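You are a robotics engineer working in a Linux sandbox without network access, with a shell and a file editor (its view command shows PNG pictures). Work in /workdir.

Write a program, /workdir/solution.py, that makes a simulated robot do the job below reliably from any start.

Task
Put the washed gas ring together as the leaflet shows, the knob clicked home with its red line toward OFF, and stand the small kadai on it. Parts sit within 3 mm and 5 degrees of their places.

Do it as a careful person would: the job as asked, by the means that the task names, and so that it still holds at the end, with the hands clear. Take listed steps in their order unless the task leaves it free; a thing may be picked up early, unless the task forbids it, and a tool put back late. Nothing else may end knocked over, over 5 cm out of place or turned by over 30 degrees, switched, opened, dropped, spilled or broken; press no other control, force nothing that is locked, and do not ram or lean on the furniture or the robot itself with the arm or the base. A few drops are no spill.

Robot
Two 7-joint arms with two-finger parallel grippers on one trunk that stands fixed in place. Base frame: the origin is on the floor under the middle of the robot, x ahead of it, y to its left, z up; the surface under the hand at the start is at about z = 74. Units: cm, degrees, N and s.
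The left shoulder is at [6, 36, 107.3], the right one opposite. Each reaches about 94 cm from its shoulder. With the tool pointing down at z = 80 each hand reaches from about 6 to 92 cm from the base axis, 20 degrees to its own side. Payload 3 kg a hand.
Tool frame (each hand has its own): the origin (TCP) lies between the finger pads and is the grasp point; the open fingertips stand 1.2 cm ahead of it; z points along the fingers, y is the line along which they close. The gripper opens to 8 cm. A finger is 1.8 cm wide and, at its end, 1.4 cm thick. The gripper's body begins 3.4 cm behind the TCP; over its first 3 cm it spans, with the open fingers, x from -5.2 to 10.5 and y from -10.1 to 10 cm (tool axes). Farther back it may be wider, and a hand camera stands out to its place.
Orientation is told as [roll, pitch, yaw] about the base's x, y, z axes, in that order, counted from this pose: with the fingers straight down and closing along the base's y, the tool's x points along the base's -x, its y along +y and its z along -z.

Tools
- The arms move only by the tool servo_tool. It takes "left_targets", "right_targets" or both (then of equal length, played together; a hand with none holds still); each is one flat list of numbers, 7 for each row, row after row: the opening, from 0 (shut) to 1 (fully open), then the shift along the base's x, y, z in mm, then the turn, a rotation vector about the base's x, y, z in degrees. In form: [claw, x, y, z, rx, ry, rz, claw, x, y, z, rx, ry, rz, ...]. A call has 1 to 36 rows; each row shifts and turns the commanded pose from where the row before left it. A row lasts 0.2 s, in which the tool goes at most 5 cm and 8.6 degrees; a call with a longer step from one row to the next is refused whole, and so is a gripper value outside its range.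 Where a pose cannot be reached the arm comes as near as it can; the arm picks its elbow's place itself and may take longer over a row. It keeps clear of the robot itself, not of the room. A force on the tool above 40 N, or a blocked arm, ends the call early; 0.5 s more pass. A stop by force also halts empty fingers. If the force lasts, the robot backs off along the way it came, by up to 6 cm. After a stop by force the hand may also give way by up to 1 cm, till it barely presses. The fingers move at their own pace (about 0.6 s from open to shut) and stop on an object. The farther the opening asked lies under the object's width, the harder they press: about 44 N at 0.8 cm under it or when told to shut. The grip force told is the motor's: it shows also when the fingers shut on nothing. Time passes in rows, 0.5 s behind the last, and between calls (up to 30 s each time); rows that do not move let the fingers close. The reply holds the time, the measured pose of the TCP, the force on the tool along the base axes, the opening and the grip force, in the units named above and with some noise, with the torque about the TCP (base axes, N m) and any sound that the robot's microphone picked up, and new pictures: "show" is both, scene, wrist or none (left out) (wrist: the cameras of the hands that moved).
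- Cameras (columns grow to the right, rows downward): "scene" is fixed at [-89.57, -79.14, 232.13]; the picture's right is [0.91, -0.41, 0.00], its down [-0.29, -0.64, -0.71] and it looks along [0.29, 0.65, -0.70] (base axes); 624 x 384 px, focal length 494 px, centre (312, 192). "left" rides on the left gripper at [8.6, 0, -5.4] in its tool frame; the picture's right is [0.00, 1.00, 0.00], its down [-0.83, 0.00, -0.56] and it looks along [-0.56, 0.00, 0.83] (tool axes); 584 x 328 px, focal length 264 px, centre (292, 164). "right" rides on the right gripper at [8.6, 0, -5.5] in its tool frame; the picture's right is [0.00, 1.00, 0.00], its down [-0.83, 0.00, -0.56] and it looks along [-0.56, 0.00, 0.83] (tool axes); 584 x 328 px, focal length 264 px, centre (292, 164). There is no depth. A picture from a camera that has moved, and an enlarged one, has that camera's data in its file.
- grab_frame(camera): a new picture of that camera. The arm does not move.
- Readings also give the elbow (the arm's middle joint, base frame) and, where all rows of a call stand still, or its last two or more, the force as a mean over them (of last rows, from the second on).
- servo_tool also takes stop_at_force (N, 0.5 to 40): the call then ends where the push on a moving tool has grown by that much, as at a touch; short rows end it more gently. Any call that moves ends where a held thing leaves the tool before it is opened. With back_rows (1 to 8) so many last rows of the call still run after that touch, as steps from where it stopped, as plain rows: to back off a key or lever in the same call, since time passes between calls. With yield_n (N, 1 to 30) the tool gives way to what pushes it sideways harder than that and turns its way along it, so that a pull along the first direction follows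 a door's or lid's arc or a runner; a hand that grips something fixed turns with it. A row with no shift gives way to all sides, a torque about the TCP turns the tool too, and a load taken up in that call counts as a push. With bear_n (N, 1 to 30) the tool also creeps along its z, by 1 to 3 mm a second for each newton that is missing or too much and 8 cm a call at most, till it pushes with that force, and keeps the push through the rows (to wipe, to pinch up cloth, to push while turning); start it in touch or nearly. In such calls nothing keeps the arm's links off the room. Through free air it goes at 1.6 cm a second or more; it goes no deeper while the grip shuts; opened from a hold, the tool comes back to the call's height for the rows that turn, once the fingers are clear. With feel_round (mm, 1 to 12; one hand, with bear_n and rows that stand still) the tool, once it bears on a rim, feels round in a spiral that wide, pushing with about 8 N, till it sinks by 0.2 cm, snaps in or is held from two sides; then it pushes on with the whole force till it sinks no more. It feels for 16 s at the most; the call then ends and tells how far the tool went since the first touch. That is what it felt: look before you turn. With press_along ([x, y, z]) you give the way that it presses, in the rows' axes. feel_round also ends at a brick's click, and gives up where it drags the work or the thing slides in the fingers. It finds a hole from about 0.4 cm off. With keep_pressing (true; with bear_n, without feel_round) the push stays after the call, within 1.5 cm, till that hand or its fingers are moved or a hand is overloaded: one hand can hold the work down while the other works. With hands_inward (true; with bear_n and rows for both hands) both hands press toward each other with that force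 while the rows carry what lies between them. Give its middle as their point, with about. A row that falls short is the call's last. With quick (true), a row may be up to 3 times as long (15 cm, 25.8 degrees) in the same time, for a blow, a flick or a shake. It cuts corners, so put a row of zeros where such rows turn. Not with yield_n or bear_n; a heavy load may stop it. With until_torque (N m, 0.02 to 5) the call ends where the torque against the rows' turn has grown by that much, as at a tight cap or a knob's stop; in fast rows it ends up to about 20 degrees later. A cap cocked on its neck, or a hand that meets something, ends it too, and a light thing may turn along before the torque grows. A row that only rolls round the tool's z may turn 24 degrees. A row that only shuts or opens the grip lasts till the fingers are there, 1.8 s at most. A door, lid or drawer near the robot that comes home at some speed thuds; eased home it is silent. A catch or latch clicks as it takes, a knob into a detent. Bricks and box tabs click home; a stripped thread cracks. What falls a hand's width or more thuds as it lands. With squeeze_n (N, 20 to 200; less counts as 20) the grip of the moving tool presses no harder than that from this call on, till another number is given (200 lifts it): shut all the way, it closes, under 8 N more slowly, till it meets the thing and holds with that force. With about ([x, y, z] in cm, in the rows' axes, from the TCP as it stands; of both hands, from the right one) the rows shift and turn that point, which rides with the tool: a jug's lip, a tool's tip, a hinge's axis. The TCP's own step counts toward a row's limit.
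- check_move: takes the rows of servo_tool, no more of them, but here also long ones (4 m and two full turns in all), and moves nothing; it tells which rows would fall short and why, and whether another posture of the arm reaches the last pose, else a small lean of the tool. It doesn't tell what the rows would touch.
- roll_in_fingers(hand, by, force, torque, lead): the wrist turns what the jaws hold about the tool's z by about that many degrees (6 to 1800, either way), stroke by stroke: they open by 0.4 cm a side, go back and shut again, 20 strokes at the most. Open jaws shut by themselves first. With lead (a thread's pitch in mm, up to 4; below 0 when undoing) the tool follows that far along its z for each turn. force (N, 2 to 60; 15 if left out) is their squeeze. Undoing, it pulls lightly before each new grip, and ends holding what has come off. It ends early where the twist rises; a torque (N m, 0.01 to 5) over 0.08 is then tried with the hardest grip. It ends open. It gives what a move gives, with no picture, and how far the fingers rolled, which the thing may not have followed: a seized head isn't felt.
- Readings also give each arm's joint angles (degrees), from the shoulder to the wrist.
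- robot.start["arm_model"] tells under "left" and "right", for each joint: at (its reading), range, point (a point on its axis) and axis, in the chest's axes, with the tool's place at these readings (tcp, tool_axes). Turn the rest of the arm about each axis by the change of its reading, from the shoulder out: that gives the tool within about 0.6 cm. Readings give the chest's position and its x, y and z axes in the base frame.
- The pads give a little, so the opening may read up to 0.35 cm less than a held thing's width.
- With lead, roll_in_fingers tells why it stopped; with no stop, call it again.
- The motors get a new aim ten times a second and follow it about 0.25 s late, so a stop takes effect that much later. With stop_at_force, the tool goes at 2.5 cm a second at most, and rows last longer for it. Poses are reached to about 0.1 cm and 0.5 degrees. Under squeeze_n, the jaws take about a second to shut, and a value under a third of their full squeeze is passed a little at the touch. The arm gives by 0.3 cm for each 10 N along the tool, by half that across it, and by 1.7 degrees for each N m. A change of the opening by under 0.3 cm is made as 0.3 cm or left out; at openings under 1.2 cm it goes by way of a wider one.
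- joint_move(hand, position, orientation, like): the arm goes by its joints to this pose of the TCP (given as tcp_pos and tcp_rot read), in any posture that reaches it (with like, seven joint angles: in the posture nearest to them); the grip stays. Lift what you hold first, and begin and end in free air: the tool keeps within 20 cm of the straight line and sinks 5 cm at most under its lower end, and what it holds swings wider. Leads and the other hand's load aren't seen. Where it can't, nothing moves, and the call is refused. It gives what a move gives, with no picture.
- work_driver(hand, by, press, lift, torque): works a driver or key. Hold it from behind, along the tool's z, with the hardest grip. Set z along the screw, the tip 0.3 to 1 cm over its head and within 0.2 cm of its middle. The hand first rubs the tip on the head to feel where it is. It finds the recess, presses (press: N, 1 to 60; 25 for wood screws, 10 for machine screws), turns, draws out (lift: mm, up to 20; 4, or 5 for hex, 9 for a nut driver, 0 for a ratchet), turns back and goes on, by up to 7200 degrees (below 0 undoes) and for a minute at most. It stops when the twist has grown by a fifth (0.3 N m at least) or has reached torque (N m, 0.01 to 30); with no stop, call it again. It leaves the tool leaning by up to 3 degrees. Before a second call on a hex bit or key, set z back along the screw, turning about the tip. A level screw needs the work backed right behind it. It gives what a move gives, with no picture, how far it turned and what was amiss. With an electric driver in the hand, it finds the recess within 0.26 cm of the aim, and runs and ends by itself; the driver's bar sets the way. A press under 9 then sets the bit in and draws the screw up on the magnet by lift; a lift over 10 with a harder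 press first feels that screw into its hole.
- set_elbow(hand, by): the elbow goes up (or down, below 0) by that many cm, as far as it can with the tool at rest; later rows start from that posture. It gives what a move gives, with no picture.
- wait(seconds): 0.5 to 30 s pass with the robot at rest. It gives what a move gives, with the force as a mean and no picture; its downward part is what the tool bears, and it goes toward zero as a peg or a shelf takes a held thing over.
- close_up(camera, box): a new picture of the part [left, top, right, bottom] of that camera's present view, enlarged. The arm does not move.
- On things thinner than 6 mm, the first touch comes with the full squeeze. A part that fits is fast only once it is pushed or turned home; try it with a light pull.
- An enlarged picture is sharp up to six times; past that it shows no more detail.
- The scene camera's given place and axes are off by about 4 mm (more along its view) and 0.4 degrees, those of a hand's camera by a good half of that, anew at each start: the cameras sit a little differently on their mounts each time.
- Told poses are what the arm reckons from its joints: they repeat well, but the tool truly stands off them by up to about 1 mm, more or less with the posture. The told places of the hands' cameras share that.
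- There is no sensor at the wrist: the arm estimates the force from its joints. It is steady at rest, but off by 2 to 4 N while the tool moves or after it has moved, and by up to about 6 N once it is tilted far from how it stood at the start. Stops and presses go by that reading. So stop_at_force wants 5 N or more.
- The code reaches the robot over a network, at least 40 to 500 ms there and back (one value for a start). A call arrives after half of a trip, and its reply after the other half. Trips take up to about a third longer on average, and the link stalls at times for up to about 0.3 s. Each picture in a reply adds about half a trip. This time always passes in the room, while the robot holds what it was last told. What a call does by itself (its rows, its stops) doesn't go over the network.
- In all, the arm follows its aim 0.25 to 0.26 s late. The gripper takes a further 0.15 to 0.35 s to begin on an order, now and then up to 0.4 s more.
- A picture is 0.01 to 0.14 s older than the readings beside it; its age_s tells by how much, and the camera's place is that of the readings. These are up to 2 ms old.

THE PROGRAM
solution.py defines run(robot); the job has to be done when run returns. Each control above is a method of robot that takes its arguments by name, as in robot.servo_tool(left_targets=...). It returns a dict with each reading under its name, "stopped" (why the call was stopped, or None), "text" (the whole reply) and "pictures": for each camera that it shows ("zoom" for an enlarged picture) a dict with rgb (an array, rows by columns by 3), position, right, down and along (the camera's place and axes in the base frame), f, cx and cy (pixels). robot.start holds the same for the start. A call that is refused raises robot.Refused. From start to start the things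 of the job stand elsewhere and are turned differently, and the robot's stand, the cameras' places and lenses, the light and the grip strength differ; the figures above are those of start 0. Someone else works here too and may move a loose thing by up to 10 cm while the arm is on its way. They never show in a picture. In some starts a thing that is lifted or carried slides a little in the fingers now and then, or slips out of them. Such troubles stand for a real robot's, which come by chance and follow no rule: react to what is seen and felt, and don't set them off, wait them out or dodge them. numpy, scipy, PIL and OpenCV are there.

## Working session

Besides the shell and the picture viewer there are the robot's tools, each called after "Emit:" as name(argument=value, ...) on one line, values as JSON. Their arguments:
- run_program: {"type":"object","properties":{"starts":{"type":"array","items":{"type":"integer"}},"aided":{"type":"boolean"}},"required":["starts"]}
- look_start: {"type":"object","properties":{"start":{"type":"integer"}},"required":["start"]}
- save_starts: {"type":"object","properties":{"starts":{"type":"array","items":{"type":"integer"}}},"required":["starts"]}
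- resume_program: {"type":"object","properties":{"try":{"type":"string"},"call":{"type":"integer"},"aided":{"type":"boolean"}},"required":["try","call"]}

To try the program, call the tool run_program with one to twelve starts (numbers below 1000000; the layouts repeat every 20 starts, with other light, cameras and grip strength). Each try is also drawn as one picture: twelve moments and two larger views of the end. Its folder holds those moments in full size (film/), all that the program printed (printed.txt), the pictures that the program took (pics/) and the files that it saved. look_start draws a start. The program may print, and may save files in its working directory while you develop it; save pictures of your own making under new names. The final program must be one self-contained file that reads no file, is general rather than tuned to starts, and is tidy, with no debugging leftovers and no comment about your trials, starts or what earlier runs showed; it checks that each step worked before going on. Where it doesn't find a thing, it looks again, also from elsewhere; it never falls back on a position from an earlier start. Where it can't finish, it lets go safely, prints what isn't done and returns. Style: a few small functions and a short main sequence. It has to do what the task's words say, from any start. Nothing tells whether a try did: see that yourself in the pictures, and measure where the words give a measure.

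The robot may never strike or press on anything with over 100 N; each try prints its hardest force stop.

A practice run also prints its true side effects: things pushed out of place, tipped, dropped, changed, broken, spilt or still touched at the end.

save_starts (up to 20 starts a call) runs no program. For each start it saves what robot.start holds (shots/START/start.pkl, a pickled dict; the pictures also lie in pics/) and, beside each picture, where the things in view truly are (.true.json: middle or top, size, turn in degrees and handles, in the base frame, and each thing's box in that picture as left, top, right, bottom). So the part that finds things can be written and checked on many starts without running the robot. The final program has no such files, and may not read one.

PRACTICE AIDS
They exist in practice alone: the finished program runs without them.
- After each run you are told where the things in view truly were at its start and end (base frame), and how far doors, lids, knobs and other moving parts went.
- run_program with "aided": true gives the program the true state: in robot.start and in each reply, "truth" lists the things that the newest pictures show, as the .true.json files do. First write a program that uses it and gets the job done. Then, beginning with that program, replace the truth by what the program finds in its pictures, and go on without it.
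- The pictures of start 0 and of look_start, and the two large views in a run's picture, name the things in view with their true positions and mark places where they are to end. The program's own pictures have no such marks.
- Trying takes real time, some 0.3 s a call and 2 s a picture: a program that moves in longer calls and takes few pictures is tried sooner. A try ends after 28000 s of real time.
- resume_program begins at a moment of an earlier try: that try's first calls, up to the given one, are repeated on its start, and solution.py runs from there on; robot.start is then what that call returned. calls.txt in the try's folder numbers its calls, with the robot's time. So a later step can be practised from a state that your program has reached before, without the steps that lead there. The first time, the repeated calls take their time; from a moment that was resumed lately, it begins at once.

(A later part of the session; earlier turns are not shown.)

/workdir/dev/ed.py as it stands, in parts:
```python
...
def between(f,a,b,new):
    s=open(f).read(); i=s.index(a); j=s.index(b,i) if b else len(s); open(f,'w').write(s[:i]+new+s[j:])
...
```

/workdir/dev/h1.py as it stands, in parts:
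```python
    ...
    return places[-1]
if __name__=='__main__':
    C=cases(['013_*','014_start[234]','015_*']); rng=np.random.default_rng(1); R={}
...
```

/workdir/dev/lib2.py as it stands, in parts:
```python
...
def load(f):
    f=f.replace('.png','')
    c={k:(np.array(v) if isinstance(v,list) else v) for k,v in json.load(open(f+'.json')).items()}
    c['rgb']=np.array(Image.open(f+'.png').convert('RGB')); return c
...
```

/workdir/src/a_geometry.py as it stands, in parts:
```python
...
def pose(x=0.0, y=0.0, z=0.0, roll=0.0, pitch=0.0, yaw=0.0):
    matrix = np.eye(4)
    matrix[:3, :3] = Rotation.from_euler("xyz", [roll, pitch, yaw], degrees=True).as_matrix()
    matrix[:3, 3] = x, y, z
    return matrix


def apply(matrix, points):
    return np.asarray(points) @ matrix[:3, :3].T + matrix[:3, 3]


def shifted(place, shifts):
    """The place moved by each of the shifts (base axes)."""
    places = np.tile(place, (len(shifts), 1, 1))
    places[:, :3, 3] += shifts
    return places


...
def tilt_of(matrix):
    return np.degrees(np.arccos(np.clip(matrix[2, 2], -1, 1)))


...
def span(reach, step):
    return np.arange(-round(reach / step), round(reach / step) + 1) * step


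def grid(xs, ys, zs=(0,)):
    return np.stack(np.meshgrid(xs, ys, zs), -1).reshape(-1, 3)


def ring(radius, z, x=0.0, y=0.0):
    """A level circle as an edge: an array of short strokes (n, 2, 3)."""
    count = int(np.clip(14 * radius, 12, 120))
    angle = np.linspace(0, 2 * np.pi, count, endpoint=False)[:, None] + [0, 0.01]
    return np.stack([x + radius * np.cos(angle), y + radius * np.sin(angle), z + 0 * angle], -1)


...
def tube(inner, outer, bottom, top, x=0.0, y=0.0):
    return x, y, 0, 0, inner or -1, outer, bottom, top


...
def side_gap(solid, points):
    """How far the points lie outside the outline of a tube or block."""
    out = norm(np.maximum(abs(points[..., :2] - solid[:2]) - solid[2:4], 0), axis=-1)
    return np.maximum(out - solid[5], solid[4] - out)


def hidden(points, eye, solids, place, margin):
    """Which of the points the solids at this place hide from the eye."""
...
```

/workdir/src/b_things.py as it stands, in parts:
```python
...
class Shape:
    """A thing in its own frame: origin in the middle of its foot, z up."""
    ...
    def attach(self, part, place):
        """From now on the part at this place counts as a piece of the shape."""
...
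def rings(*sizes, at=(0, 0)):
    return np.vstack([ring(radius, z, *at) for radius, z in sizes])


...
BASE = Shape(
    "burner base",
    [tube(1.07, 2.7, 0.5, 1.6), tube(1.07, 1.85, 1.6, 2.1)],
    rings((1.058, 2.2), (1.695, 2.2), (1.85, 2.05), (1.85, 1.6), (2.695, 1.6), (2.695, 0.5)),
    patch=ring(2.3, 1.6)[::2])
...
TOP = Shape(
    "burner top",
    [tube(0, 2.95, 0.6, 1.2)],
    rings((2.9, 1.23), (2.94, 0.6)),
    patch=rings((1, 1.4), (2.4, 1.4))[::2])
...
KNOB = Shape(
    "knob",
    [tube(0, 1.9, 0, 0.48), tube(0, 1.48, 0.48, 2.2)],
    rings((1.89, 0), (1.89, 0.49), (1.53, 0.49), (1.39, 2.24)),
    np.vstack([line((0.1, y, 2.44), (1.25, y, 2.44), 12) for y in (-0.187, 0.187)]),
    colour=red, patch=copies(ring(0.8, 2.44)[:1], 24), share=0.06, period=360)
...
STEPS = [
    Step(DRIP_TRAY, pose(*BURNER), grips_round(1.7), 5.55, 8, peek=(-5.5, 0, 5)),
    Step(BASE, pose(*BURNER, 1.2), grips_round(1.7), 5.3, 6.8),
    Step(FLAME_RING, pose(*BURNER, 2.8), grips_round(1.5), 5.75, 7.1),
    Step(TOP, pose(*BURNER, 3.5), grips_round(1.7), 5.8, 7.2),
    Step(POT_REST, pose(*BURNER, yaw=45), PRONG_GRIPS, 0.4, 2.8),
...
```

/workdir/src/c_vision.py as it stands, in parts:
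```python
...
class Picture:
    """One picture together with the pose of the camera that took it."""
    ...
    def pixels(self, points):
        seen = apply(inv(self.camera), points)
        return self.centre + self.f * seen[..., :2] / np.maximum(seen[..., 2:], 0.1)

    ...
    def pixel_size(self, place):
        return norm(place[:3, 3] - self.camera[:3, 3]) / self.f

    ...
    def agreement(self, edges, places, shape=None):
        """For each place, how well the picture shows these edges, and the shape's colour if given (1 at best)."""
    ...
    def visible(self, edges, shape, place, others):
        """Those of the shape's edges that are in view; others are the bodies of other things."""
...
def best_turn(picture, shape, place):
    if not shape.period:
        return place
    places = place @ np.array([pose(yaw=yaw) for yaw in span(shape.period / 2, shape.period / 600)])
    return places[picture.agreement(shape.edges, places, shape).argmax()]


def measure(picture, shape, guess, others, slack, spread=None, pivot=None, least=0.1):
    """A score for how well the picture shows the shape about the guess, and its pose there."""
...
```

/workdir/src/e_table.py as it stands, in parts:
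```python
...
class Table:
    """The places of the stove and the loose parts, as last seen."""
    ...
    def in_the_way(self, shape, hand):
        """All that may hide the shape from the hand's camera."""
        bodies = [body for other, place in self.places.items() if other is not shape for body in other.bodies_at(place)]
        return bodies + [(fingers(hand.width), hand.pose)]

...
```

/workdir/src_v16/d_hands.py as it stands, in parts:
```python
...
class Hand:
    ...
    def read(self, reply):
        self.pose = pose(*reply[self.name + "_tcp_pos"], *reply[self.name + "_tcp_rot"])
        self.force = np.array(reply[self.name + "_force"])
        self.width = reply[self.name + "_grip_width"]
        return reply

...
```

```bash
cd /workdir && cat src/f_job.py; cat dev/hooks.py; cat dev/build.sh dev/ed.py dev/sum.sh; cat dev/lib2.py
```

```text
# ---------------------------------------------------------------- choosing a grip

def clearance(place, opening, points):
    """The least gap between the points and a hand that comes down to this place."""
    points = apply(inv(place), points)
    points = points[(points[:, 2] > -3) & (norm(points[:, :2], axis=1) < 14)]
    gaps = [np.maximum(side_gap(solid, points), solid[6] - points[:, 2]) for solid in np.array(BODY + fingers(opening))]
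    return np.min(gaps, initial=2)


def strain(hand, place, opening, obstacles):
    """How awkward it is for the hand to work at this place."""
    tight = max(0, 1.2 - clearance(place, opening, obstacles))
    far = max(0, hand.stretch(place) - ARM_REACH + 12)
    twist = hand.twist(place)
    return 15 * tight ** 3 + 0.05 * far ** 2 + (twist / 110) ** 6 + ((twist - 45 * hand.side) / 150) ** 2


def ways_to_carry(hand, table, step):
    """Each way for this hand to take the part to its seat, easiest first: effort, grip and seat."""
    place, obstacles, ways = table.places[step.part], table.obstacles(step.part), []
    seats = [table.places[table.stove] @ step.seat @ pose(yaw=turn) for turn in range(0, 360, step.part.period or 30)]
    for grip in step.grips:
        pick = place @ grip
        effort = strain(hand, pick, step.opening, obstacles) + norm(hand.figures(pick) - hand.figures(hand.pose)) ** 0.5 / 10
        for seat in seats:
            turn = abs(hand.figures(seat @ grip)[5] - hand.figures(pick)[5])
            ways.append((effort + turn / 100 + strain(hand, seat @ grip, step.opening, obstacles), grip, seat))
    return sorted(ways, key=lambda way: way[0])


def choose_grip(hands, table, step):
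    """The hand, its pose on the part, and the part's pose on its seat; the other hand is parked."""
    ways = {hand: ways_to_carry(hand, table, step) for hand in hands}
    ranking = sorted(hands, key=lambda hand: ways[hand][0][0])
    for hand, other in (ranking, ranking[::-1]):
        other.park()
        for _, grip, seat in ways[hand][:15]:
            pick, put = table.places[step.part] @ grip, seat @ grip
            if hand.can_reach([pick @ pose(z=step.hover), pick, raised(pick, 12), put @ pose(*step.peek), put]):
                return hand, grip, seat
    raise Setback(f"no hand reaches both the {step.part.name} and its place")


# ---------------------------------------------------------------- fitting one part

def approach(hands, table, step):
    """Brings a hand over the part, following it if it is moved; gives the hand, its grip and the seat."""
    for _ in range(6):
        hand, grip, seat = choose_grip(hands, table, step)
        hand.opening, before = step.opening, table.places[step.part]
        hand.travel(before @ grip @ pose(z=step.hover), table.top() + 4)
        change = inv(before) @ table.find_again(hand, hand.look(), step.part)
        if norm(change[:3, 3]) < 0.5 and abs(yaw_of(change)) < 5 and tilt_of(change) < 5:
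            return hand, grip, seat
    raise Setback(f"the {step.part.name} is not seen steadily")


def pick_up(hand, table, step, grip):
    """Takes the part; gives its pose in the hand."""
    place = table.places[step.part]
    hand.move(place @ grip @ pose(z=3.5))
    if not table.refine(hand, hand.look(), step.part) or distance(table.places[step.part], place) > 0.4:
        raise Setback(f"the {step.part.name} has been moved")
    if not hand.feel(table.places[step.part] @ grip, 0.25, short=0.4):
        raise Setback(f"something is in the way at the {step.part.name}")
    hand.open_to(0)
    if abs(hand.width - step.width) > 0.3:
        raise Setback(f"the fingers did not close on the {step.part.name}")
    hand.taken_from = hand.pose
    hand.move(raised(hand.pose, 2), pace=0.5)
    return table.find_in_hand(hand, hand.look(), step.part, inv(grip))


def line_up(hand, table, step, seat, held):
    """Brings the part over its seat by sight; gives the hand's pose for seating it, and its pose in the hand."""
    for _ in range(3):
        hanging = hand.pose[2, 3] - (hand.pose @ held)[2, 3]
        hand.travel(seat @ inv(held) @ pose(*step.peek), table.top(step.part) + 2 + hanging)
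        picture = hand.look()
        held = table.find_in_hand(hand, picture, step.part, held)
        seat, expected = table.find_seat(hand, picture, step, seat), seat
        if distance(seat, expected) < 1:
            break
    hand.move(raised(seat @ inv(held), 3.2))
    held = table.find_in_hand(hand, hand.look(), step.part, held)
    return seat @ inv(held), held


def press_home(hand, limit):
    """Pushes down by little steps till there is a click; says whether there was one."""
    at_rest = hand.force[2]
    for _ in range(20):
        clicked = hand.play([[0, 0, 0, -1.2, 0, 0, 0]]).get("heard")
        if clicked or hand.force[2] - at_rest > limit:
            break
    hand.move(raised(hand.pose, max(0, hand.force[2] - at_rest) / STIFFNESS))
    return bool(clicked)


def set_down(hand, step, target):
    """Lowers the part onto its seat; says whether it went home."""
    if step.press:
        return all(hand.feel(raised(target, z), 0.2, short=0.4) for z in (2, 1, 0.3)) and press_home(hand, step.press)
    return all(hand.feel(raised(target, z), 0.2, short=0.35) for z in (2, 1, -0.05))


def is_seated(hand, table, step):
    place = table.find_again(hand, hand.look(), step.part)
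    error = inv(table.seat(step, place)) @ place
    centred = norm(error[:2, 3]) < (0.5 if step.press else 0.22)      # what has clicked sits on its spindle
    return centred and -0.4 < error[2, 3] < 0.28 and tilt_of(error) < 3.5 and abs(yaw_of(error)) < 4.5


def fit_part(hands, table, step):
    """One try at taking the part to its seat; says whether it sits right."""
    hand, grip, seat = approach(hands, table, step)
    held = pick_up(hand, table, step, grip)
    for _ in range(3):
        target, held = line_up(hand, table, step, seat, held)
        if set_down(hand, step, target):
            break
        hand.move(raised(hand.pose, 3))
    else:
        raise Setback(f"the {step.part.name} does not go onto its seat")
    table.places[step.part] = upright(hand.pose @ held)
    hand.let_go(step.opening, step.hover)
    return is_seated(hand, table, step)


def free_hands(hands, table, step):
    """Puts back what a hand still holds and lifts the hands clear."""
    for hand in hands:
        if hand.taken_from is not None:
            hand.travel(raised(hand.taken_from, 3), hand.taken_from[2, 3] + table.top(step.part) - TABLE_Z + 2)
            hand.feel(hand.taken_from, 0.2)
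        if hand.pose[2, 3] < 100:
            hand.let_go(max(step.opening, hand.width), 8)


def do_step(hands, table, to_do):
    """Fits the next part, looking for things anew after each setback; says whether it sits right."""
    step = to_do[0]
    for _ in range(10):
        try:
            if step.part not in table.places:
                free_hands(hands, table, step)
                table.survey(hands, [later.part for later in to_do])
            if step.part not in table.places or table.stove not in table.places:
                return False
            if fit_part(hands, table, step):
                table.mark_fitted(step)
                return True
        except (Setback, hands[0].robot.Refused) as setback:
            print(setback)
            table.places.pop(step.part, None)
    return False


def run(robot):
    hands, table, to_do = [Hand(robot, "left"), Hand(robot, "right")], Table(), list(STEPS)
    while to_do and do_step(hands, table, to_do):
        to_do.pop(0)
    if to_do:
        print("Not done:", ", ".join(step.part.name for step in to_do))
        free_hands(hands, table, to_do[0])
    for hand in hands:
        hand.park()


# ================= dev hooks
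import pickle, time as _time, traceback
from PIL import Image
_KEY={'single':STOVE,'drip':DRIP_TRAY,'base':BASE,'flame':FLAME_RING,'burner top':TOP,'pot rest':POT_REST,'ring knob':KNOB,'kadai':KADAI}
_S={'truth':{},'n':0,'t':0,'log':[],'calls':0}
def _truth(r):
    for t in r.get('truth') or []:
        for k,s in _KEY.items():
            if k in t['name']:
                c=t['centre']; z=t['foot_top_z'][0]; y=t['yaw']+90
                _S['truth'][s.name]=({STOVE:pose(c[0],c[1],80,yaw=y)@pose(-9.8,-4.2),POT_REST:pose(c[0],c[1],z,yaw=y+45),KNOB:pose(c[0],c[1],z,yaw=y+90)}.get(s,pose(c[0],c[1],z,yaw=y)),t['tilt'])
class _Robot:
    def __init__(s,r): s._r=r; s.start=r.start; s.Refused=r.Refused; _truth(r.start)
    def __getattr__(s,n):
        def f(**k):
            r=getattr(s._r,n)(**k); _truth(r); _S['t']=r.get('t',_S['t']); _S['calls']+=1
            if n=='servo_tool': _S['at']=r[('left' if 'left_targets' in k else 'right')+'_tcp_pos']
            if r.get('stopped') or r.get('heard'): _p('   !',n,(r.get('stopped') or '')[:90],r.get('heard'))
            if n=='check_move' and 'every row' not in r['text']: _p('   check',r['text'][:150])
            return r
        return f
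def _p(*a): print('%6.1f #%d'%(_S['t'],_S['calls']),*a)
def _f(T): return '[%.2f %.2f %.2f | %.1f %.1f %.1f]'%(*T[:3,3],*Rotation.from_matrix(T[:3,:3]).as_euler('xyz',degrees=True))
def _err(s,T):
    if s.name not in _S['truth']: return ''
    U,tilt=_S['truth'][s.name]
    return ' err %s yaw %.1f truetilt %s'%((T[:3,3]-U[:3,3]).round(2),wrap(yaw_of(T)-yaw_of(U),s.period) if s.period else 0,tilt)
def _wrap(owner,name,after):
    g=globals(); fn=getattr(owner,name) if owner else g[name]
    def w(*a,**k):
        r=fn(*a,**k); after(r,*a,**k); return r
    setattr(owner,name,w) if owner else g.__setitem__(name,w)
def _draw(p,sets,tag):
    im=(255*(p.rgb/255)**.7).astype(np.uint8)
    for pts,col in sets:
        for u,v in p.pixels(pts):
            if abs(u)<5000 and abs(v)<5000: cv2.circle(im,(int(round(u)),int(round(v))),1,col,-1)
    _S['n']+=1; Image.fromarray(im).save('o%03d_%s.jpg'%(_S['n'],tag.replace(' ','_')),quality=88); return 'o%03d'%_S['n']
_wrap(None,'best_of',lambda r,x:_S.__setitem__('score',r[0]))
_wrap(None,'measure',lambda r,*a,**k:_S.__setitem__('score',r[0]))
_wrap(Hand,'close_up',lambda r,*a:_S.__setitem__('zoom',r))
def _sharp(r,table,hand,picture,shape,guess,slack,pivot=None):
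    z=_S['zoom']; oth=table.in_the_way(shape,hand); e=z.visible(shape.sharp,shape,r,oth)
    n=_draw(z,[(apply(r,e[:,0]),(255,0,255))],shape.name)
    _p('   see',hand.name[0],n,shape.name,'score %.2f vis %.2f'%(_S['score'],len(e)/len(shape.sharp)),_f(r),_err(shape,r))
    if SAVE: _S['log'].append(dict(name=shape.name,place=r,others=oth,truth=_S['truth'].get(shape.name),sharp=shape.sharp,hand=hand.pose,opening=hand.opening,zoom=dict(rgb=z.rgb.astype(np.uint8),f=z.f,cx=z.centre[0]+.5,cy=z.centre[1]+.5),full=dict(rgb=picture.rgb.astype(np.uint8),f=picture.f,cx=picture.centre[0]+.5,cy=picture.centre[1]+.5),camera=z.camera))
_wrap(Table,'sharpen',_sharp)
_wrap(Table,'refine',lambda r,t,h,p,s,*a:r or _p('   NOT FOUND',s.name,'%.2f'%_S['score'],_draw(p,[(apply(t.places[s],s.edges[:,0]),(255,0,255))],'lost '+s.name)))
_wrap(Table,'find_in_hand',lambda r,t,h,p,s,held:(norm(r[:3,3]-held[:3,3])>.12 or norm(r[:3,:3]-held[:3,:3])>.04) and _p('   held',_f(r),'was',_f(held),'w',h.width))
_wrap(Table,'survey',lambda r,t,hands,shapes:[_p('survey',s.name,_f(t.places[s])+_err(s,t.places[s]) if s in t.places else 'MISSING '+(_f(_S['truth'][s.name][0])+str(_S['truth'][s.name][1]) if s.name in _S['truth'] else '')) for s in [t.stove,*shapes]])
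_wrap(Table,'search',lambda r,t,h,p,s,m,reach:reach<20 and _p('      search',h.name,s.name,'%.2f'%r[0],r[1] is not None and _f(r[1])))
_wrap(None,'find_trays',lambda r,v:_p('trays',[(_f(a),round(x*2,1),round(y*2,1)) for a,x,y in r]))
_wrap(None,'choose_grip',lambda r,hands,t,step,*a:_p('grip',step.part.name,r[0].name,_f(t.places[step.part]@r[1]),'seat',_f(r[2]),'clear %.1f'%clearance(t.places[step.part]@r[1],step.opening,t.obstacles(step.part))))
_wrap(Hand,'feel',lambda r,h,T,*a,**k:(not r or norm(h.pose[:3,3]-T[:3,3])>.15) and _p('   feel off',(h.pose[:3,3]-T[:3,3]).round(2),'F',h.force))
_wrap(Hand,'open_to',lambda r,h,o:o<8 and _p('   open',o,'w',h.width,'F',h.force))
_wrap(None,'is_seated',lambda r,h,t,step:_p('SEATED' if r else 'NOT SEATED',step.part.name,_f(inv(t.seat(step,t.places[step.part]))@t.places[step.part]),_true_err(step)))
def _true_err(step):
    if step.part.name not in _S['truth']: return ''
    E=inv(_S['truth']['stove'][0]@step.seat)@_S['truth'][step.part.name][0]
    return 'TRUE %s yaw %.0f tilt %s'%(E[:3,3].round(2),wrap(yaw_of(E),step.part.period) if step.part.period else 0,_S['truth'][step.part.name][1])
_play=Hand.play
def _pl(h,rows,**k):
    r=_play(h,rows,**k)
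    if len(rows)==1: _p('   row',h.pose[:3,3].round(2),h.force,h.width)
    return r
Hand.play=_pl
_sb=Setback.__init__
def _sbi(s,*a): _sb(s,*a); _p('SETBACK',*a,_S.get('at'))
Setback.__init__=_sbi
_run=run
def run(robot):
    t0=_time.process_time()
    try: _run(_Robot(robot))
    except Exception: traceback.print_exc(file=__import__('sys').stdout)
    if SAVE: pickle.dump(_S['log'],open('log.pkl','wb'))
    _p('END cpu %.0f'%(_time.process_time()-t0)); print(' '*1500)
cd /workdir; cat src/*.py > solution.py
if [ "$1" != final ]; then echo "SAVE=${1:-0}" >> solution.py; cat dev/hooks.py >> solution.py; fi
python3 -c "
import numpy as np
exec(open('solution.py').read())
print('ok',len(open('solution.py').read().splitlines()))"
def sub(f,a,b,n=1):
    s=open(f).read(); assert s.count(a)>=1,(f,a); 
    if n==1: assert s.count(a)==1,(f,a,s.count(a))
    open(f,'w').write(s.replace(a,b))
def between(f,a,b,new):
    s=open(f).read(); i=s.index(a); j=s.index(b,i) if b else len(s); open(f,'w').write(s[:i]+new+s[j:])
A,B,C,D,E,F=['/workdir/src/'+x for x in 'a_geometry.py b_things.py c_vision.py d_hands.py e_table.py f_job.py'.split()]
H='/workdir/dev/hooks.py'
# summary of runs: sum.sh 014 [pattern]
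for d in /workdir/runs/$1_*; do echo "== $(basename $d)"; grep -E "${2:-SETBACK|NOT SEATED|NOT FOUND|Traceback|Error|Not done|END|MISSING|limit|thud|SEATED kadai}" $d/printed.txt | cut -c1-${3:-150}; done
import sys,glob,json,pickle,time
from PIL import Image
exec(''.join(open(f).read() for f in sorted(glob.glob('/workdir/src/*.py'))))
NAMES={s.name:s for s in [STOVE,*SEARCH_ORDER]}
def overlay(p,sets,scale=2,gamma=.7):
    im=cv2.resize((255*(p.rgb/255)**gamma).astype(np.uint8),None,fx=scale,fy=scale,interpolation=cv2.INTER_CUBIC)
    for pts,col in sets:
        for u,v in (p.pixels(pts)+.5)*scale-.5:
            if abs(u)<5000 and abs(v)<5000: cv2.circle(im,(int(round(u)),int(round(v))),1,col,-1)
    return im
def F(T): return '[%.2f %.2f %.2f | %.2f %.2f %.2f]'%(*T[:3,3],*Rotation.from_matrix(T[:3,:3]).as_euler('xyz',degrees=True))
def load(f):
    f=f.replace('.png','')
    c={k:(np.array(v) if isinstance(v,list) else v) for k,v in json.load(open(f+'.json')).items()}
    c['rgb']=np.array(Image.open(f+'.png').convert('RGB')); return c
def told(d):
    M=np.eye(4); M[:3]=np.column_stack([d['right'],d['down'],d['along'],d['position']]); return M
```

```bash
cd /workdir && ls runs | sed 's/_.*//' | sort | uniq -c | tail -12; ls runs/021_start0 runs/021_start0/film | head -50; ls dev; nproc; free -g
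```

```text
      1 010
      1 011
      4 012
      1 013
      4 014
      2 015
      6 016
      6 017
      1 018
     10 019
      1 020
     12 021
runs/021_start0:
calls.txt
drops.pkl
film
film.png
o001_drip_tray.jpg
o002_drip_tray.jpg
o003_drip_tray.jpg
o004_drip_tray.jpg
o005_stove.jpg
o006_drip_tray.jpg
o007_drip_tray.jpg
o008_burner_base.jpg
o009_burner_base.jpg
o010_burner_base.jpg
o011_burner_base.jpg
o012_burner_base.jpg
o013_burner_base.jpg
o014_burner_base.jpg
o015_stove.jpg
o016_burner_base.jpg
o017_burner_base.jpg
o018_flame_ring.jpg
o019_flame_ring.jpg
o020_flame_ring.jpg
o021_flame_ring.jpg
o022_flame_ring.jpg
o023_flame_ring.jpg
o024_flame_ring.jpg
o025_stove.jpg
o026_flame_ring.jpg
o027_flame_ring.jpg
o028_burner_top.jpg
o029_burner_top.jpg
o030_burner_top.jpg
o031_burner_top.jpg
o032_burner_top.jpg
o033_burner_top.jpg
o034_burner_top.jpg
o035_stove.jpg
o036_burner_top.jpg
o037_burner_top.jpg
o038_pot_rest.jpg
o039_pot_rest.jpg
o040_pot_rest.jpg
o041_pot_rest.jpg
o042_pot_rest.jpg
o043_pot_rest.jpg
o044_pot_rest.jpg
o045_stove.jpg
ba.py
base.py
build.sh
c1.py
cal.pkl
cal.py
drops.py
e1.py
e2.py
e3.py
e4.py
e5.py
e6.py
e7.py
e8.py
ed.py
fing.pkl
fing.py
fing2.py
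fing3.pkl
fing3.py
fp.py
geo.py
geo2.py
h1.py
h2.py
hooks.py
k1.py
k2.py
k3.py
lib.py
lib2.py
m1.py
mont.py
n1.py
ov.py
pick.py
plate.py
sum.sh
t1.py
t2.py
tools.py
u1.py
u2.py
v1.py
2
               total        used        free      shared  buff/cache   available
Mem:               3           0           3           0           0           3
Swap:              0           0           0
```

View /workdir/start0/pics/000_scene.png

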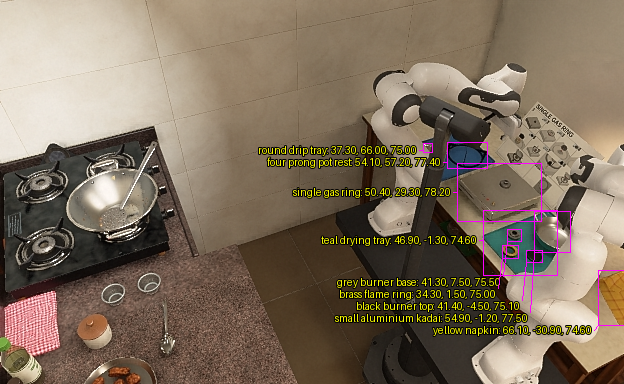

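```bash
cd /workdir && cat dev/drops.py; cat > dev/dl.py <<'E'
import pickle,glob
for f in sorted(glob.glob('runs/02[01]_start*/drops.pkl')):
    D=pickle.load(open(f,'rb'))
    for i,d in enumerate(D):
        t=d['truth']; print(f[5:-10],i,d['name'],t['centre'],'tilt',t['tilt'],'yaw',t['yaw'],t['foot_top_z'],len(d['views']),len(d['near']),len(d['fitted']))
print(d['all'][0], d['truth'])
E
python3 dev/dl.py
```

```text
_RAW={}
_truth0=_truth
def _truth(r):
    _truth0(r)
    for t in r.get('truth') or []:
        for k,s in _KEY.items():
            if k in t['name']: _RAW[s.name]=dict(t,when=_S['t'])
def _pack(p,h): return dict(rgb=p.rgb.astype(np.uint8),f=p.f,cx=p.centre[0]+.5,cy=p.centre[1]+.5,camera=p.camera,hand=h.pose,width=h.width,name=h.name)
def _run(robot):
    hands, table = [Hand(robot, "left"), Hand(robot, "right")], Table()
    rng=np.random.default_rng(int(robot.start['pictures']['scene']['rgb'].sum())%100000)
    table.survey(hands, SEARCH_ORDER); good=True; out=[]; fitted=[]
    for s in SEARCH_ORDER:
        if s.name in _S['truth']: table.places[s]=_S['truth'][s.name][0]
    for step in STEPS:
      try:
        if step.part in (DRIP_TRAY,) and rng.random()<.6 or step.part in (POT_REST,KADAI) and not good:
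            if good and fit_part(hands,table,step): table.mark_fitted(step); fitted.append(step.part.name)
            continue
        table.places[step.part]=_S['truth'][step.part.name][0]
        hand,grip,seat=approach(hands,table,step); held=pick_up(hand,table,step,grip)
        height=table.top(step.part)+2+hand.pose[2,3]-(hand.pose@held)[2,3]; target=seat@inv(held)@pose(*step.peek)
        hand.move(raised(hand.pose,height-hand.pose[2,3]))
        if target[2,3]<height: target=raised(target,height-target[2,3])
        change=hand.figures(target)-hand.figures(hand.pose)
        time=np.linspace(0,1,3+int(max(norm(change[:3])/3,abs(change[3:]).sum()/5.4)))
        rows=hand.rows(hand.pose,target,[*(time*time*(3-2*time)),1,1,1]); cut=int(rng.uniform(.15,.9)*len(rows))
        for r in rows[cut:]: r[0]=step.opening/8
        hand.taken_from=None
        at=hand.pose[:3,3]+np.sum(rows[:cut+1],0)[1:4]/10
        hand.play(rows[:cut+4]); hand.opening=step.opening; hand.move(raised(hand.pose,8)); hand.park()
        views=[]
        for vp in VIEWPOINTS[:2]:
            for h in hands: h.opening=8; h.travel(pose(*vp[h.name],113.5,pitch=25),110)
            views+=[_pack(h.look(),h) for h in hands]
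        t=_RAW[step.part.name]; c=t['centre']; fresh=_S['t']-t['when']<15
        near=[]
        if fresh and c[2]>70:
            h=hands[int(c[1]<12)]; hands[int(c[1]>=12)].park()
            for yaw in (-25,45):
                P=pose(c[0],c[1],max(c[2]+10,92)); P=P@pose(yaw=h.bearing(P)+yaw*h.side)@pose(3 if step.part is not KADAI else 0,0,0 if step.part is not KADAI else 8)
                h.travel(P,100); near.append(_pack(h.look(),h))
        t=_RAW[step.part.name]
        rel=apply(inv(table.places[table.stove]@pose(*BURNER)),[at,t['centre']]).round(1)
        _p('DROP',step.part.name,'stack',len(fitted),'at',rel[0],'->',rel[1],'tilt',t['tilt'],'fresh',fresh)
        out.append(dict(name=step.part.name,truth=t,views=views,near=near,fitted=list(fitted),places={s.name:p for s,p in table.places.items()},trays=table.trays,all=dict(_RAW)))
        pickle.dump(out,open('drops.pkl','wb'))
        table.places.pop(step.part)
        if good and fresh and t['tilt']<14:
            table.places[step.part]=_S['truth'][step.part.name][0]
            good=False
            for _ in range(2):
                if fit_part(hands,table,step): table.mark_fitted(step); fitted.append(step.part.name); good=True; break
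        else: good=False
      except Setback:
        good=False; free_hands(hands,table,step)
    for l in []: pass
020_start13 0 burner base [55.8, 24.6, 81.9] tilt 13 yaw -87.0 [79.9, 83.8] 4 2 1
020_start13 1 flame ring [48.0, 12.5, 75.7] tilt 22 yaw -76.0 [73.8, 77.6] 4 2 1
020_start13 2 burner top [59.9, 29.1, 82.7] tilt 44 yaw -56.0 [79.5, 85.9] 4 2 1
020_start13 3 knob [42.0, 16.1, 75.2] tilt 0 yaw -3.0 [74.0, 76.4] 4 2 1
021_start0 0 burner base [53.2, 29.3, 82.3] tilt 0 yaw -86.0 [81.2, 83.4] 4 2 1
021_start0 1 flame ring [53.2, 29.2, 83.5] tilt 0 yaw -86.0 [82.8, 84.1] 4 2 2
021_start0 2 burner top [53.1, 29.2, 84.2] tilt 0 yaw -88.0 [83.5, 84.9] 4 2 3
021_start0 3 pot rest [53.1, 29.2, 83.0] tilt 0 yaw -91.0 [80.0, 86.0] 4 2 4
021_start0 4 knob [33.6, -6.0, 75.6] tilt 0 yaw -135.0 [74.4, 76.8] 4 2 5
021_start0 5 kadai [58.0, 4.9, 77.5] tilt 0 yaw -121.0 [74.4, 80.5] 4 2 6
021_start1 0 burner base [47.9, 12.2, 81.9] tilt 13 yaw 117.0 [79.9, 83.8] 4 2 1
021_start1 1 flame ring [45.4, 8.4, 81.2] tilt 12 yaw -87.0 [79.8, 82.7] 4 2 2
021_start1 2 burner top [47.8, 6.9, 80.7] tilt 0 yaw -90.0 [80.0, 81.5] 4 2 3
021_start1 3 knob [59.5, 20.4, 81.2] tilt 180 yaw -154.0 [80.0, 82.4] 4 2 3
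021_start10 0 burner base [54.0, 11.4, 81.1] tilt 0 yaw -86.0 [80.0, 82.2] 4 2 1
021_start10 1 flame ring [51.2, 13.8, 81.9] tilt 27 yaw -97.0 [79.5, 84.3] 4 2 1
021_start10 2 burner top [55.6, 17.7, 81.4] tilt 15 yaw -86.0 [79.8, 83.1] 4 2 1
021_start10 3 knob [45.0, 14.5, 81.6] tilt 0 yaw -80.0 [80.4, 82.8] 4 2 1
021_start11 0 drip tray [37.3, 14.2, 81.9] tilt 14 yaw -106.0 [78.9, 84.9] 4 2 0
021_start11 1 burner base [37.8, 11.8, 81.9] tilt 12 yaw -89.0 [80.0, 83.7] 4 2 0
021_start11 2 flame ring [39.4, -5.0, 75.7] tilt 167 yaw 107.0 [74.2, 77.2] 4 2 0
021_start11 3 burner top [43.1, 17.3, 81.0] tilt 8 yaw -70.0 [79.7, 82.2] 4 2 0
021_start11 4 knob [37.2, -13.2, 75.6] tilt 180 yaw -57.0 [74.4, 76.8] 4 2 0
021_start14 0 burner base [44.2, 0.0, 81.7] tilt 154 yaw 64.0 [79.3, 84.1] 4 2 1
021_start14 1 flame ring [38.9, -9.6, 75.5] tilt 10 yaw -87.0 [74.4, 76.7] 4 2 1
021_start14 2 burner top [44.6, -7.8, 75.7] tilt 22 yaw -84.0 [73.9, 77.5] 4 2 1
021_start14 3 knob [34.5, -2.4, 81.2] tilt 0 yaw -81.0 [80.0, 82.4] 4 2 1
021_start15 0 burner base [62.9, 24.0, 82.3] tilt 0 yaw -123.0 [81.2, 83.4] 4 2 1
021_start15 1 flame ring [53.7, 4.6, 75.6] tilt 10 yaw -90.0 [74.4, 76.7] 4 2 2
021_start15 2 burner top [58.5, 0.7, 75.1] tilt 0 yaw -90.0 [74.4, 75.8] 4 2 3
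021_start15 3 pot rest [68.8, 36.2, 81.0] tilt 32 yaw -89.0 [72.5, 89.4] 4 2 4
021_start15 4 knob [50.8, 17.2, 82.1] tilt 41 yaw -81.0 [79.5, 84.8] 4 2 4
021_start16 0 burner base [47.9, 16.4, 81.1] tilt 0 yaw -84.0 [80.0, 82.2] 4 2 0
021_start16 1 flame ring [46.7, 18.8, 82.0] tilt 29 yaw 96.0 [79.6, 84.4] 4 2 0
021_start16 2 burner top [44.6, -2.4, 75.1] tilt 0 yaw -86.0 [74.4, 75.8] 4 2 0
021_start17 0 burner base [49.3, 2.8, 81.6] tilt 160 yaw 68.0 [79.4, 83.8] 4 2 1
021_start17 1 burner top [43.5, 2.8, 80.7] tilt 180 yaw -40.0 [80.0, 81.5] 4 2 1
021_start17 2 knob [38.0, 3.5, 81.6] tilt 0 yaw -89.0 [80.4, 82.8] 4 2 1
021_start18 0 burner base [51.7, 27.0, 82.3] tilt 0 yaw -31.0 [81.2, 83.4] 4 2 1
021_start18 1 flame ring [41.2, 10.8, 75.7] tilt 14 yaw -90.0 [74.4, 77.1] 4 2 2
021_start18 2 burner top [49.6, 16.5, 80.7] tilt 180 yaw 70.0 [80.0, 81.5] 4 2 2
021_start18 3 knob [38.8, 11.5, 78.1] tilt 93 yaw 37.0 [75.7, 80.5] 4 2 2
021_start5 0 drip tray [39.4, 55.3, 75.5] tilt 4 yaw -90.0 [74.4, 76.5] 4 2 0
021_start5 1 burner base [43.9, 9.4, 75.5] tilt 180 yaw -87.0 [74.4, 76.6] 4 2 1
021_start5 2 flame ring [36.8, 11.8, 75.8] tilt 16 yaw 8.0 [74.3, 77.3] 4 2 1
021_start5 3 burner top [45.0, 24.0, 81.5] tilt 167 yaw 69.0 [80.1, 82.9] 4 2 1
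021_start8 0 burner base [47.2, 2.4, 81.1] tilt 0 yaw -85.0 [80.0, 82.2] 4 2 1
021_start8 1 flame ring [43.5, -4.9, 75.5] tilt 171 yaw 123.0 [74.2, 76.8] 4 2 2
021_start8 2 burner top [49.6, -5.0, 75.1] tilt 0 yaw -86.0 [74.4, 75.8] 4 2 2
021_start8 3 knob [37.5, -13.4, 75.6] tilt 0 yaw -85.0 [74.4, 76.8] 4 2 2Traceback (most recent call last):
  File "/workdir/dev/dl.py", line 6, in <module>
    print(d['all'][0], d['truth'])
          ~~~~~~~~^^^
KeyError: 0
```

```bash
cd /workdir && cat > dev/dd.py <<'E'
exec(open('/workdir/dev/lib2.py').read())
def drops():
    for f in sorted(glob.glob('/workdir/runs/02[01]_start*/drops.pkl')):
        for i,d in enumerate(pickle.load(open(f,'rb'))):
            d['id']='%s:%d'%(f.split('start')[1].split('/')[0],i); yield d
def pic(v): return Picture(v,v['camera'])
def crop(p,c,r=6,size=220,sets=()):
    px=p.pixels(np.array(c)); h=r/p.pixel_size(pose(*c)); s=size/(2*h)
    M=np.array([[s,0,size/2-s*px[0]],[0,s,size/2-s*px[1]]])
    im=cv2.warpAffine((255*(p.rgb/255)**.7).astype(np.uint8),M,(size,size),flags=cv2.INTER_CUBIC)
    for pts,col in sets:
        for u,v in p.pixels(pts)@M[:,:2].T+M[:,2]:
            if abs(u)<5000 and abs(v)<5000: cv2.circle(im,(int(round(u)),int(round(v))),1,col,-1)
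    return im
def sheet(ims,cols,fn='/workdir/pics/a.png'):
    ims=list(ims); ims+=[0*ims[0]]*(-len(ims)%cols)
    Image.fromarray(np.vstack([np.hstack(ims[i:i+cols]) for i in range(0,len(ims),cols)])).save(fn)
def label(im,t): im=np.ascontiguousarray(im); cv2.putText(im,t,(2,12),0,.42,(255,255,0),1); return im
E
cat > dev/d1.py <<'E'
exec(open('/workdir/dev/dd.py').read())
ims=[]
for d in drops():
    if d['truth']['tilt']>7 and d['name'] not in ('pot rest','drip tray'):
        c=d['truth']['centre']
        ims.append(label(crop(pic(d['near'][0]),c,r=5,size=190),'%s %s %d'%(d['id'],d['name'][-5:],d['truth']['tilt'])))
print(len(ims)); sheet(ims,7)
E
python3 dev/d1.py
```

```text
27
```

View /workdir/pics/a.png

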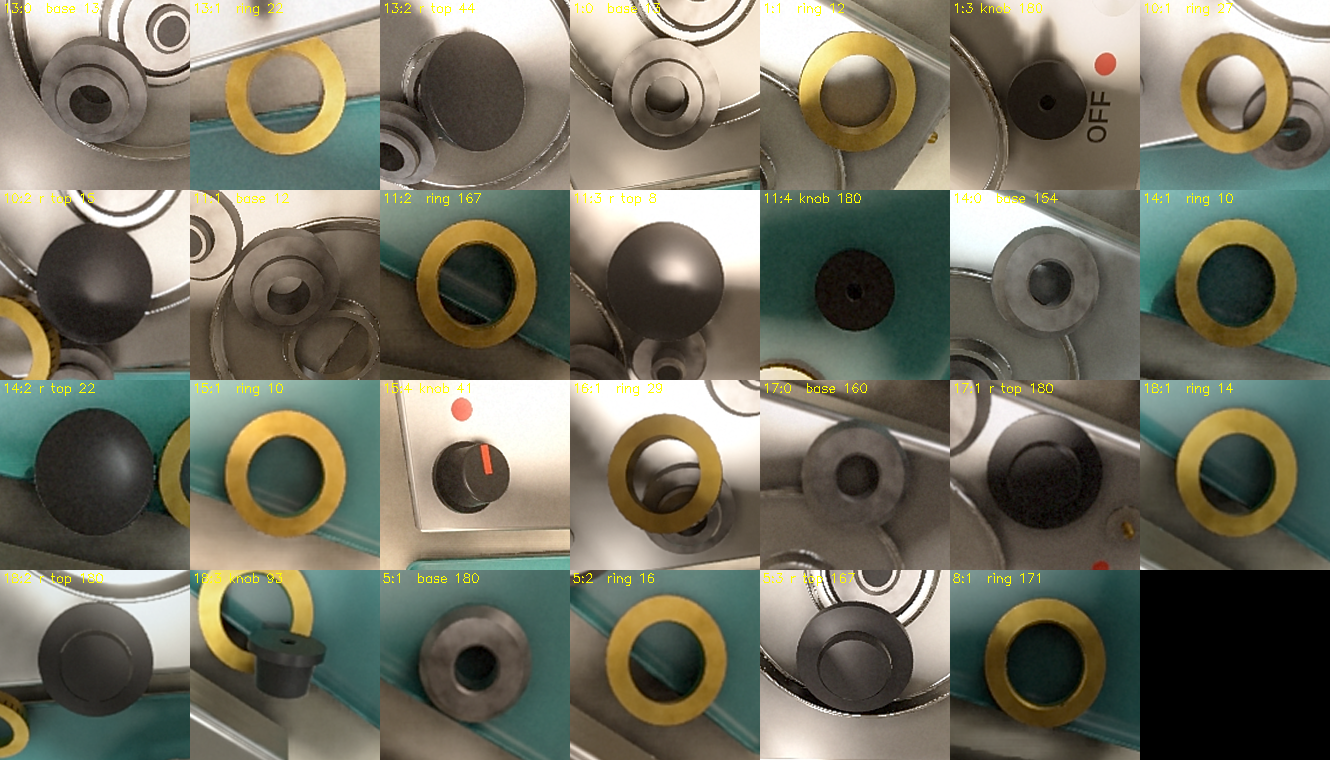

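```bash
cd /workdir && cp -r src src_v21 && cat > /tmp/e.py <<'E'
exec(open('dev/ed.py').read())
between(A,'def hidden(',None,'''def hidden(points, eye, solids, place, margin):
    """Which of the points the solids at this place hide from the eye."""
    points, behind = apply(inv(place), points), np.zeros(len(points), bool)
    rays = apply(inv(place), eye) - points + 1e-6
    across = norm(rays[:, :2], axis=1)
    for solid in np.array(solids):
        enters, leaves = np.sort((solid[6:, None] - points[:, 2]) / rays[:, 2], axis=0)
        nearest = ((solid[:2] - points[:, :2]) * rays[:, :2]).sum(1) / across ** 2
        half = (norm(solid[2:4]) + solid[5] + margin) / across
        first, last = np.maximum(enters, nearest - half).clip(0.005), np.minimum(leaves, nearest + half).clip(None, 1)
        crossings = points + np.linspace(first, last, 10)[1:, :, None] * rays
        behind |= (side_gap(solid, crossings) < margin).any(0) & (first < last)
    return behind
''')
E
python3 /tmp/e.py
cat > dev/d2.py <<'E'
exec(open('/workdir/dev/dd.py').read())
UNDER={'burner base':rings((2.24,0),(1.19,0),(1.07,0.15),(2.695,0.5),(2.695,1.6)),
'flame ring':rings((2.04,0),(1.92,0.15),(2.89,0.02),(2.895,1.3)),
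'burner top':rings((1.85,0.19),(1.67,0),(2.94,0.6),(2.9,1.23)),
'knob':rings((0.46,0),(1.89,0),(1.89,0.49),(1.39,2.24))}
HEIGHT={'burner base':2.2,'flame ring':1.3,'burner top':1.45,'knob':2.44,'drip tray':1.1,'pot rest':6,'kadai':6.1}
BASE.bodies=[(BASE.bodies[0][0]+[tube(1.07,2.2,0.02,.5)],pose())]
TOP.bodies=[(TOP.bodies[0][0]+[tube(0,1.8,0.19,.6)],pose())]
TW={}
for n,c in UNDER.items():
    s=NAMES[n]; TW[n]=Shape(n,s.bodies[0][0],c,colour=plain if s is KNOB else s.colour,patch=ring({'knob':1.2,'burner base':1.8}.get(n,2.45),0)[::2])
def side(s,p,T): return TW[s.name] if s.name in TW and apply(inv(T),p.camera[:3,3])[2]<0 else s
def table_of(d):
    t=Table(); t.trays=d['trays']
    for st in STEPS:
        if st.part.name in d['fitted']: t.stove.attach(st.part,st.seat)
    t.places[t.stove]=d['places']['stove']
    for n,r in d['all'].items():
        if n in ('stove',d['name']) or n in d['fitted']: continue
        c=r['centre']; s=NAMES[n]
        t.places[s]=pose(c[0],c[1],c[2]-HEIGHT[n]/2,yaw=r['yaw']+90+{'pot rest':45,'knob':90}.get(n,0))
    return t
class Hd:
    def __init__(s,v): s.pose=v['hand']; s.width=v['width']; s.name=v['name']
def lies(s):
    tilts=[(0,1),(15,6),(30,10),(45,12)]
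    if s.name in TW: tilts=tilts+[(90,16)]+[(180-a,n) for a,n in tilts]
    return [pose(yaw=360*k/n)@pose(roll=a)@pose(yaw=-360*k/n)@pose(z=-HEIGHT[s.name]/2) for a,n in tilts for k in range(n)]
def near(p,s,c,others,reach=1.5):
    out=[]
    step=1.6*p.pixel_size(pose(*c))
    sh=grid(span(reach,step),span(reach,step),(-1,0,1))@p.camera[:3,:3].T
    for L in lies(s):
        T=pose(*c)@L; f=side(s,p,T); e=p.visible(f.circles,f,T,[])
        if len(e)<20: continue
        P=shifted(T,sh); sc=p.agreement(e[::len(e)//20],P,f); P=P[np.argsort(sc)[-200:]]; sc=p.agreement(e,P,f)
        out.append((sc.max(),P[sc.argmax()]))
    out.sort(key=lambda x:-x[0])
    return out
if __name__=='__main__':
  ims=[]; rng=np.random.default_rng(0)
  for d in drops():
    if len(d['near'])<2: continue
    s=NAMES[d['name']]; c=np.array(d['truth']['centre']); t=table_of(d); t0=time.time()
    ps=[pic(v) for v in d['near']]; os_=[t.in_the_way(s,Hd(v)) for v in d['near']]
    c0=c+rng.normal(size=3)*(.4,.4,.4)
    res=[]
    for i in (0,1):
        for sc,T in near(ps[i],s,c0,os_[i])[:8]:
            f=side(s,ps[i],T); T=best_turn(ps[i],f,T)
            a,T=measure(ps[i],f,T,os_[i],(0.3,0.3,0.3,3,3,2))
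            b,T2=measure(ps[1-i],side(s,ps[1-i],T),T,os_[1-i],(0.3,0.3,0.3,3,3,2))
            res.append((a+b,a,b,T,T2,i))
    res.sort(key=lambda r:-r[0]); _,a,b,T,T2,i=res[0]
    wrong=[r[0]/2 for r in res if abs(tilt_of(r[3])-d['truth']['tilt'])>25]
    print('%-6s %-11s true %3d got %5.1f %5.1f err %s score %.2f %.2f wrong %.2f  %.1fs'%(d['id'],d['name'],d['truth']['tilt'],tilt_of(T),tilt_of(T2),(apply(T,(0,0,HEIGHT[s.name]/2))-c).round(1),a,b,max(wrong,default=0),time.time()-t0),flush=True)
E
python3 dev/d2.py
```

```text
13:0   burner base true  13 got  13.2  12.5 err [-0.   0.  -0.1] score 0.59 0.65 wrong 0.52  1.9s
13:1   flame ring  true  22 got  26.3  22.8 err [ 0. -0. -0.] score 0.88 0.79 wrong 0.79  1.5s
13:2   burner top  true  44 got  44.5  43.2 err [-0.   0.  -0.1] score 0.71 0.62 wrong 0.55  1.9s
13:3   knob        true   0 got   0.8   3.2 err [-0.1  0.1  0.1] score 0.70 0.71 wrong 0.60  1.7s
0:0    burner base true   0 got   0.1   0.6 err [ 0.1 -0.  -0.1] score 0.71 0.66 wrong 0.58  2.2s
0:1    flame ring  true   0 got  12.8   4.6 err [ 0.1 -0.  -0.4] score 0.83 0.86 wrong 0.82  1.9s
0:2    burner top  true   0 got  15.0  14.7 err [ 0.2 -0.1 -0.6] score 0.89 0.89 wrong 0.78  2.0s
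0:3    pot rest    true   0 got   0.1   0.1 err [ 0.   0.  -0.1] score 0.82 0.86 wrong 0.24  2.0s
0:4    knob        true   0 got   0.4   0.8 err [ 0.1 -0.1 -0.1] score 0.78 0.80 wrong 0.68  1.7s
0:5    kadai       true   0 got   0.8   2.5 err [ 0.  -0.2 -0. ] score 0.73 0.71 wrong 0.50  2.6s
1:0    burner base true  13 got  12.6  13.0 err [ 0.  -0.1 -0.1] score 0.69 0.60 wrong 0.43  2.3s
1:1    flame ring  true  12 got  13.8  11.9 err [ 0.1 -0.1 -0.1] score 0.80 0.78 wrong 0.71  1.8s
1:2    burner top  true   0 got   3.1   4.2 err [ 0.1  0.1 -0.1] score 0.84 0.80 wrong 0.65  2.2s
1:3    knob        true 180 got 178.2 178.8 err [ 0.2 -0.  -0.3] score 0.73 0.67 wrong 0.67  2.0s
10:0   burner base true   0 got   2.6   1.5 err [-0.   0.1 -0.1] score 0.55 0.56 wrong 0.49  2.3s
10:1   flame ring  true  27 got  24.0  25.4 err [-0.  -0.1 -0.3] score 0.88 0.88 wrong 0.78  1.8s
10:2   burner top  true  15 got  15.7  13.9 err [-0.1 -0.1 -0.2] score 0.71 0.73 wrong 0.56  2.0s
10:3   knob        true   0 got   1.6   0.9 err [-0.  -0.1 -0.2] score 0.85 0.76 wrong 0.61  1.8s
11:0   drip tray   true  14 got  26.1  24.6 err [-0.1  0.3 -0.9] score 0.67 0.56 wrong 0.46  1.4s
11:1   burner base true  12 got  12.8  12.1 err [ 0.   0.  -0.1] score 0.61 0.51 wrong 0.34  1.7s
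11:2   flame ring  true 167 got   4.2   6.3 err [ 0.  -0.  -0.1] score 0.92 0.91 wrong 0.92  1.3s
11:3   burner top  true   8 got   4.7   6.1 err [-0.  0. -0.] score 0.77 0.80 wrong 0.49  1.7s
11:4   knob        true 180 got 179.2 179.0 err [ 0.1  0.  -0.2] score 0.76 0.72 wrong 0.72  1.4s
14:0   burner base true 154 got 157.8 155.3 err [-0.   0.  -0.2] score 0.61 0.55 wrong 0.48  1.9s
14:1   flame ring  true  10 got   3.7   5.4 err [-0. -0.  0.] score 0.92 0.92 wrong 0.87  1.3s
14:2   burner top  true  22 got   2.6   5.4 err [ 0.1 -0.  -0.4] score 0.78 0.79 wrong 0.00  1.8s
14:3   knob        true   0 got   1.1   1.4 err [-0.   0.  -0.1] score 0.73 0.78 wrong 0.56  2.0s
15:0   burner base true   0 got   0.0   0.5 err [ 0.  -0.  -0.1] score 0.66 0.67 wrong 0.56  2.1s
15:1   flame ring  true  10 got   3.8   5.1 err [-0.  -0.   0.1] score 0.94 0.94 wrong 0.90  1.4s
15:2   burner top  true   0 got   2.3   3.0 err [-0.   0.1 -0.1] score 0.88 0.87 wrong 0.85  1.6s
15:3   pot rest    true  32 got  31.1  30.7 err [ 0.3 -0.   0.2] score 0.54 0.51 wrong 0.00  2.1s
15:4   knob        true  41 got  42.6  41.0 err [ 0. -0.  0.] score 0.78 0.69 wrong 0.61  2.1s
16:0   burner base true   0 got   0.7   0.3 err [-0.  -0.1 -0.2] score 0.64 0.62 wrong 0.45  2.0s
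16:1   flame ring  true  29 got  29.3  29.8 err [ 0.1 -0.  -0.1] score 0.84 0.85 wrong 0.77  1.8s
16:2   burner top  true   0 got   0.9   1.2 err [ 0.1  0.  -0.1] score 0.81 0.84 wrong 0.78  1.7s
17:0   burner base true 160 got 164.7 164.4 err [ 0.   0.1 -0.5] score 0.52 0.50 wrong 0.00  2.2s
17:1   burner top  true 180 got  13.6  10.5 err [-0.   0.2 -0.6] score 0.82 0.77 wrong 0.79  1.9s
17:2   knob        true   0 got   2.2   0.6 err [ 0.1  0.1 -0. ] score 0.77 0.76 wrong 0.57  2.0s
18:0   burner base true   0 got   1.2   0.5 err [ 0.  -0.  -0.1] score 0.61 0.64 wrong 0.50  2.0s
18:1   flame ring  true  14 got   3.2   5.4 err [ 0.  -0.1 -0. ] score 0.92 0.92 wrong 0.86  1.3s
18:2   burner top  true 180 got   4.2   3.7 err [ 0.   0.  -0.5] score 0.81 0.73 wrong 0.77  1.8s
18:3   knob        true  93 got 150.4 152.2 err [-0.7  0.8  0.2] score 0.22 0.12 wrong 0.17  1.5s
5:0    drip tray   true   4 got   2.6   1.7 err [-0.   0.  -0.2] score 0.78 0.80 wrong 0.65  1.4s
5:1    burner base true 180 got 179.8 179.4 err [ 0. -0. -0.] score 0.68 0.70 wrong 0.55  1.8s
5:2    flame ring  true  16 got   2.9   4.6 err [ 0.  -0.1 -0.1] score 0.92 0.93 wrong 0.87  1.5s
5:3    burner top  true 167 got  12.0  11.9 err [-0.   0.1 -0.2] score 0.71 0.64 wrong 0.67  1.9s
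8:0    burner base true   0 got   0.2   0.3 err [-0.  0. -0.] score 0.58 0.57 wrong 0.46  2.0s
8:1    flame ring  true 171 got   4.0   5.5 err [ 0.  -0.1 -0.1] score 0.91 0.91 wrong 0.91  1.3s
8:2    burner top  true   0 got   0.8   0.6 err [ 0.1 -0.   0.4] score 0.58 0.65 wrong 0.58  1.6s
8:3    knob        true   0 got   0.1   0.3 err [ 0.   0.1 -0.3] score 0.81 0.80 wrong 0.66  1.9s
```

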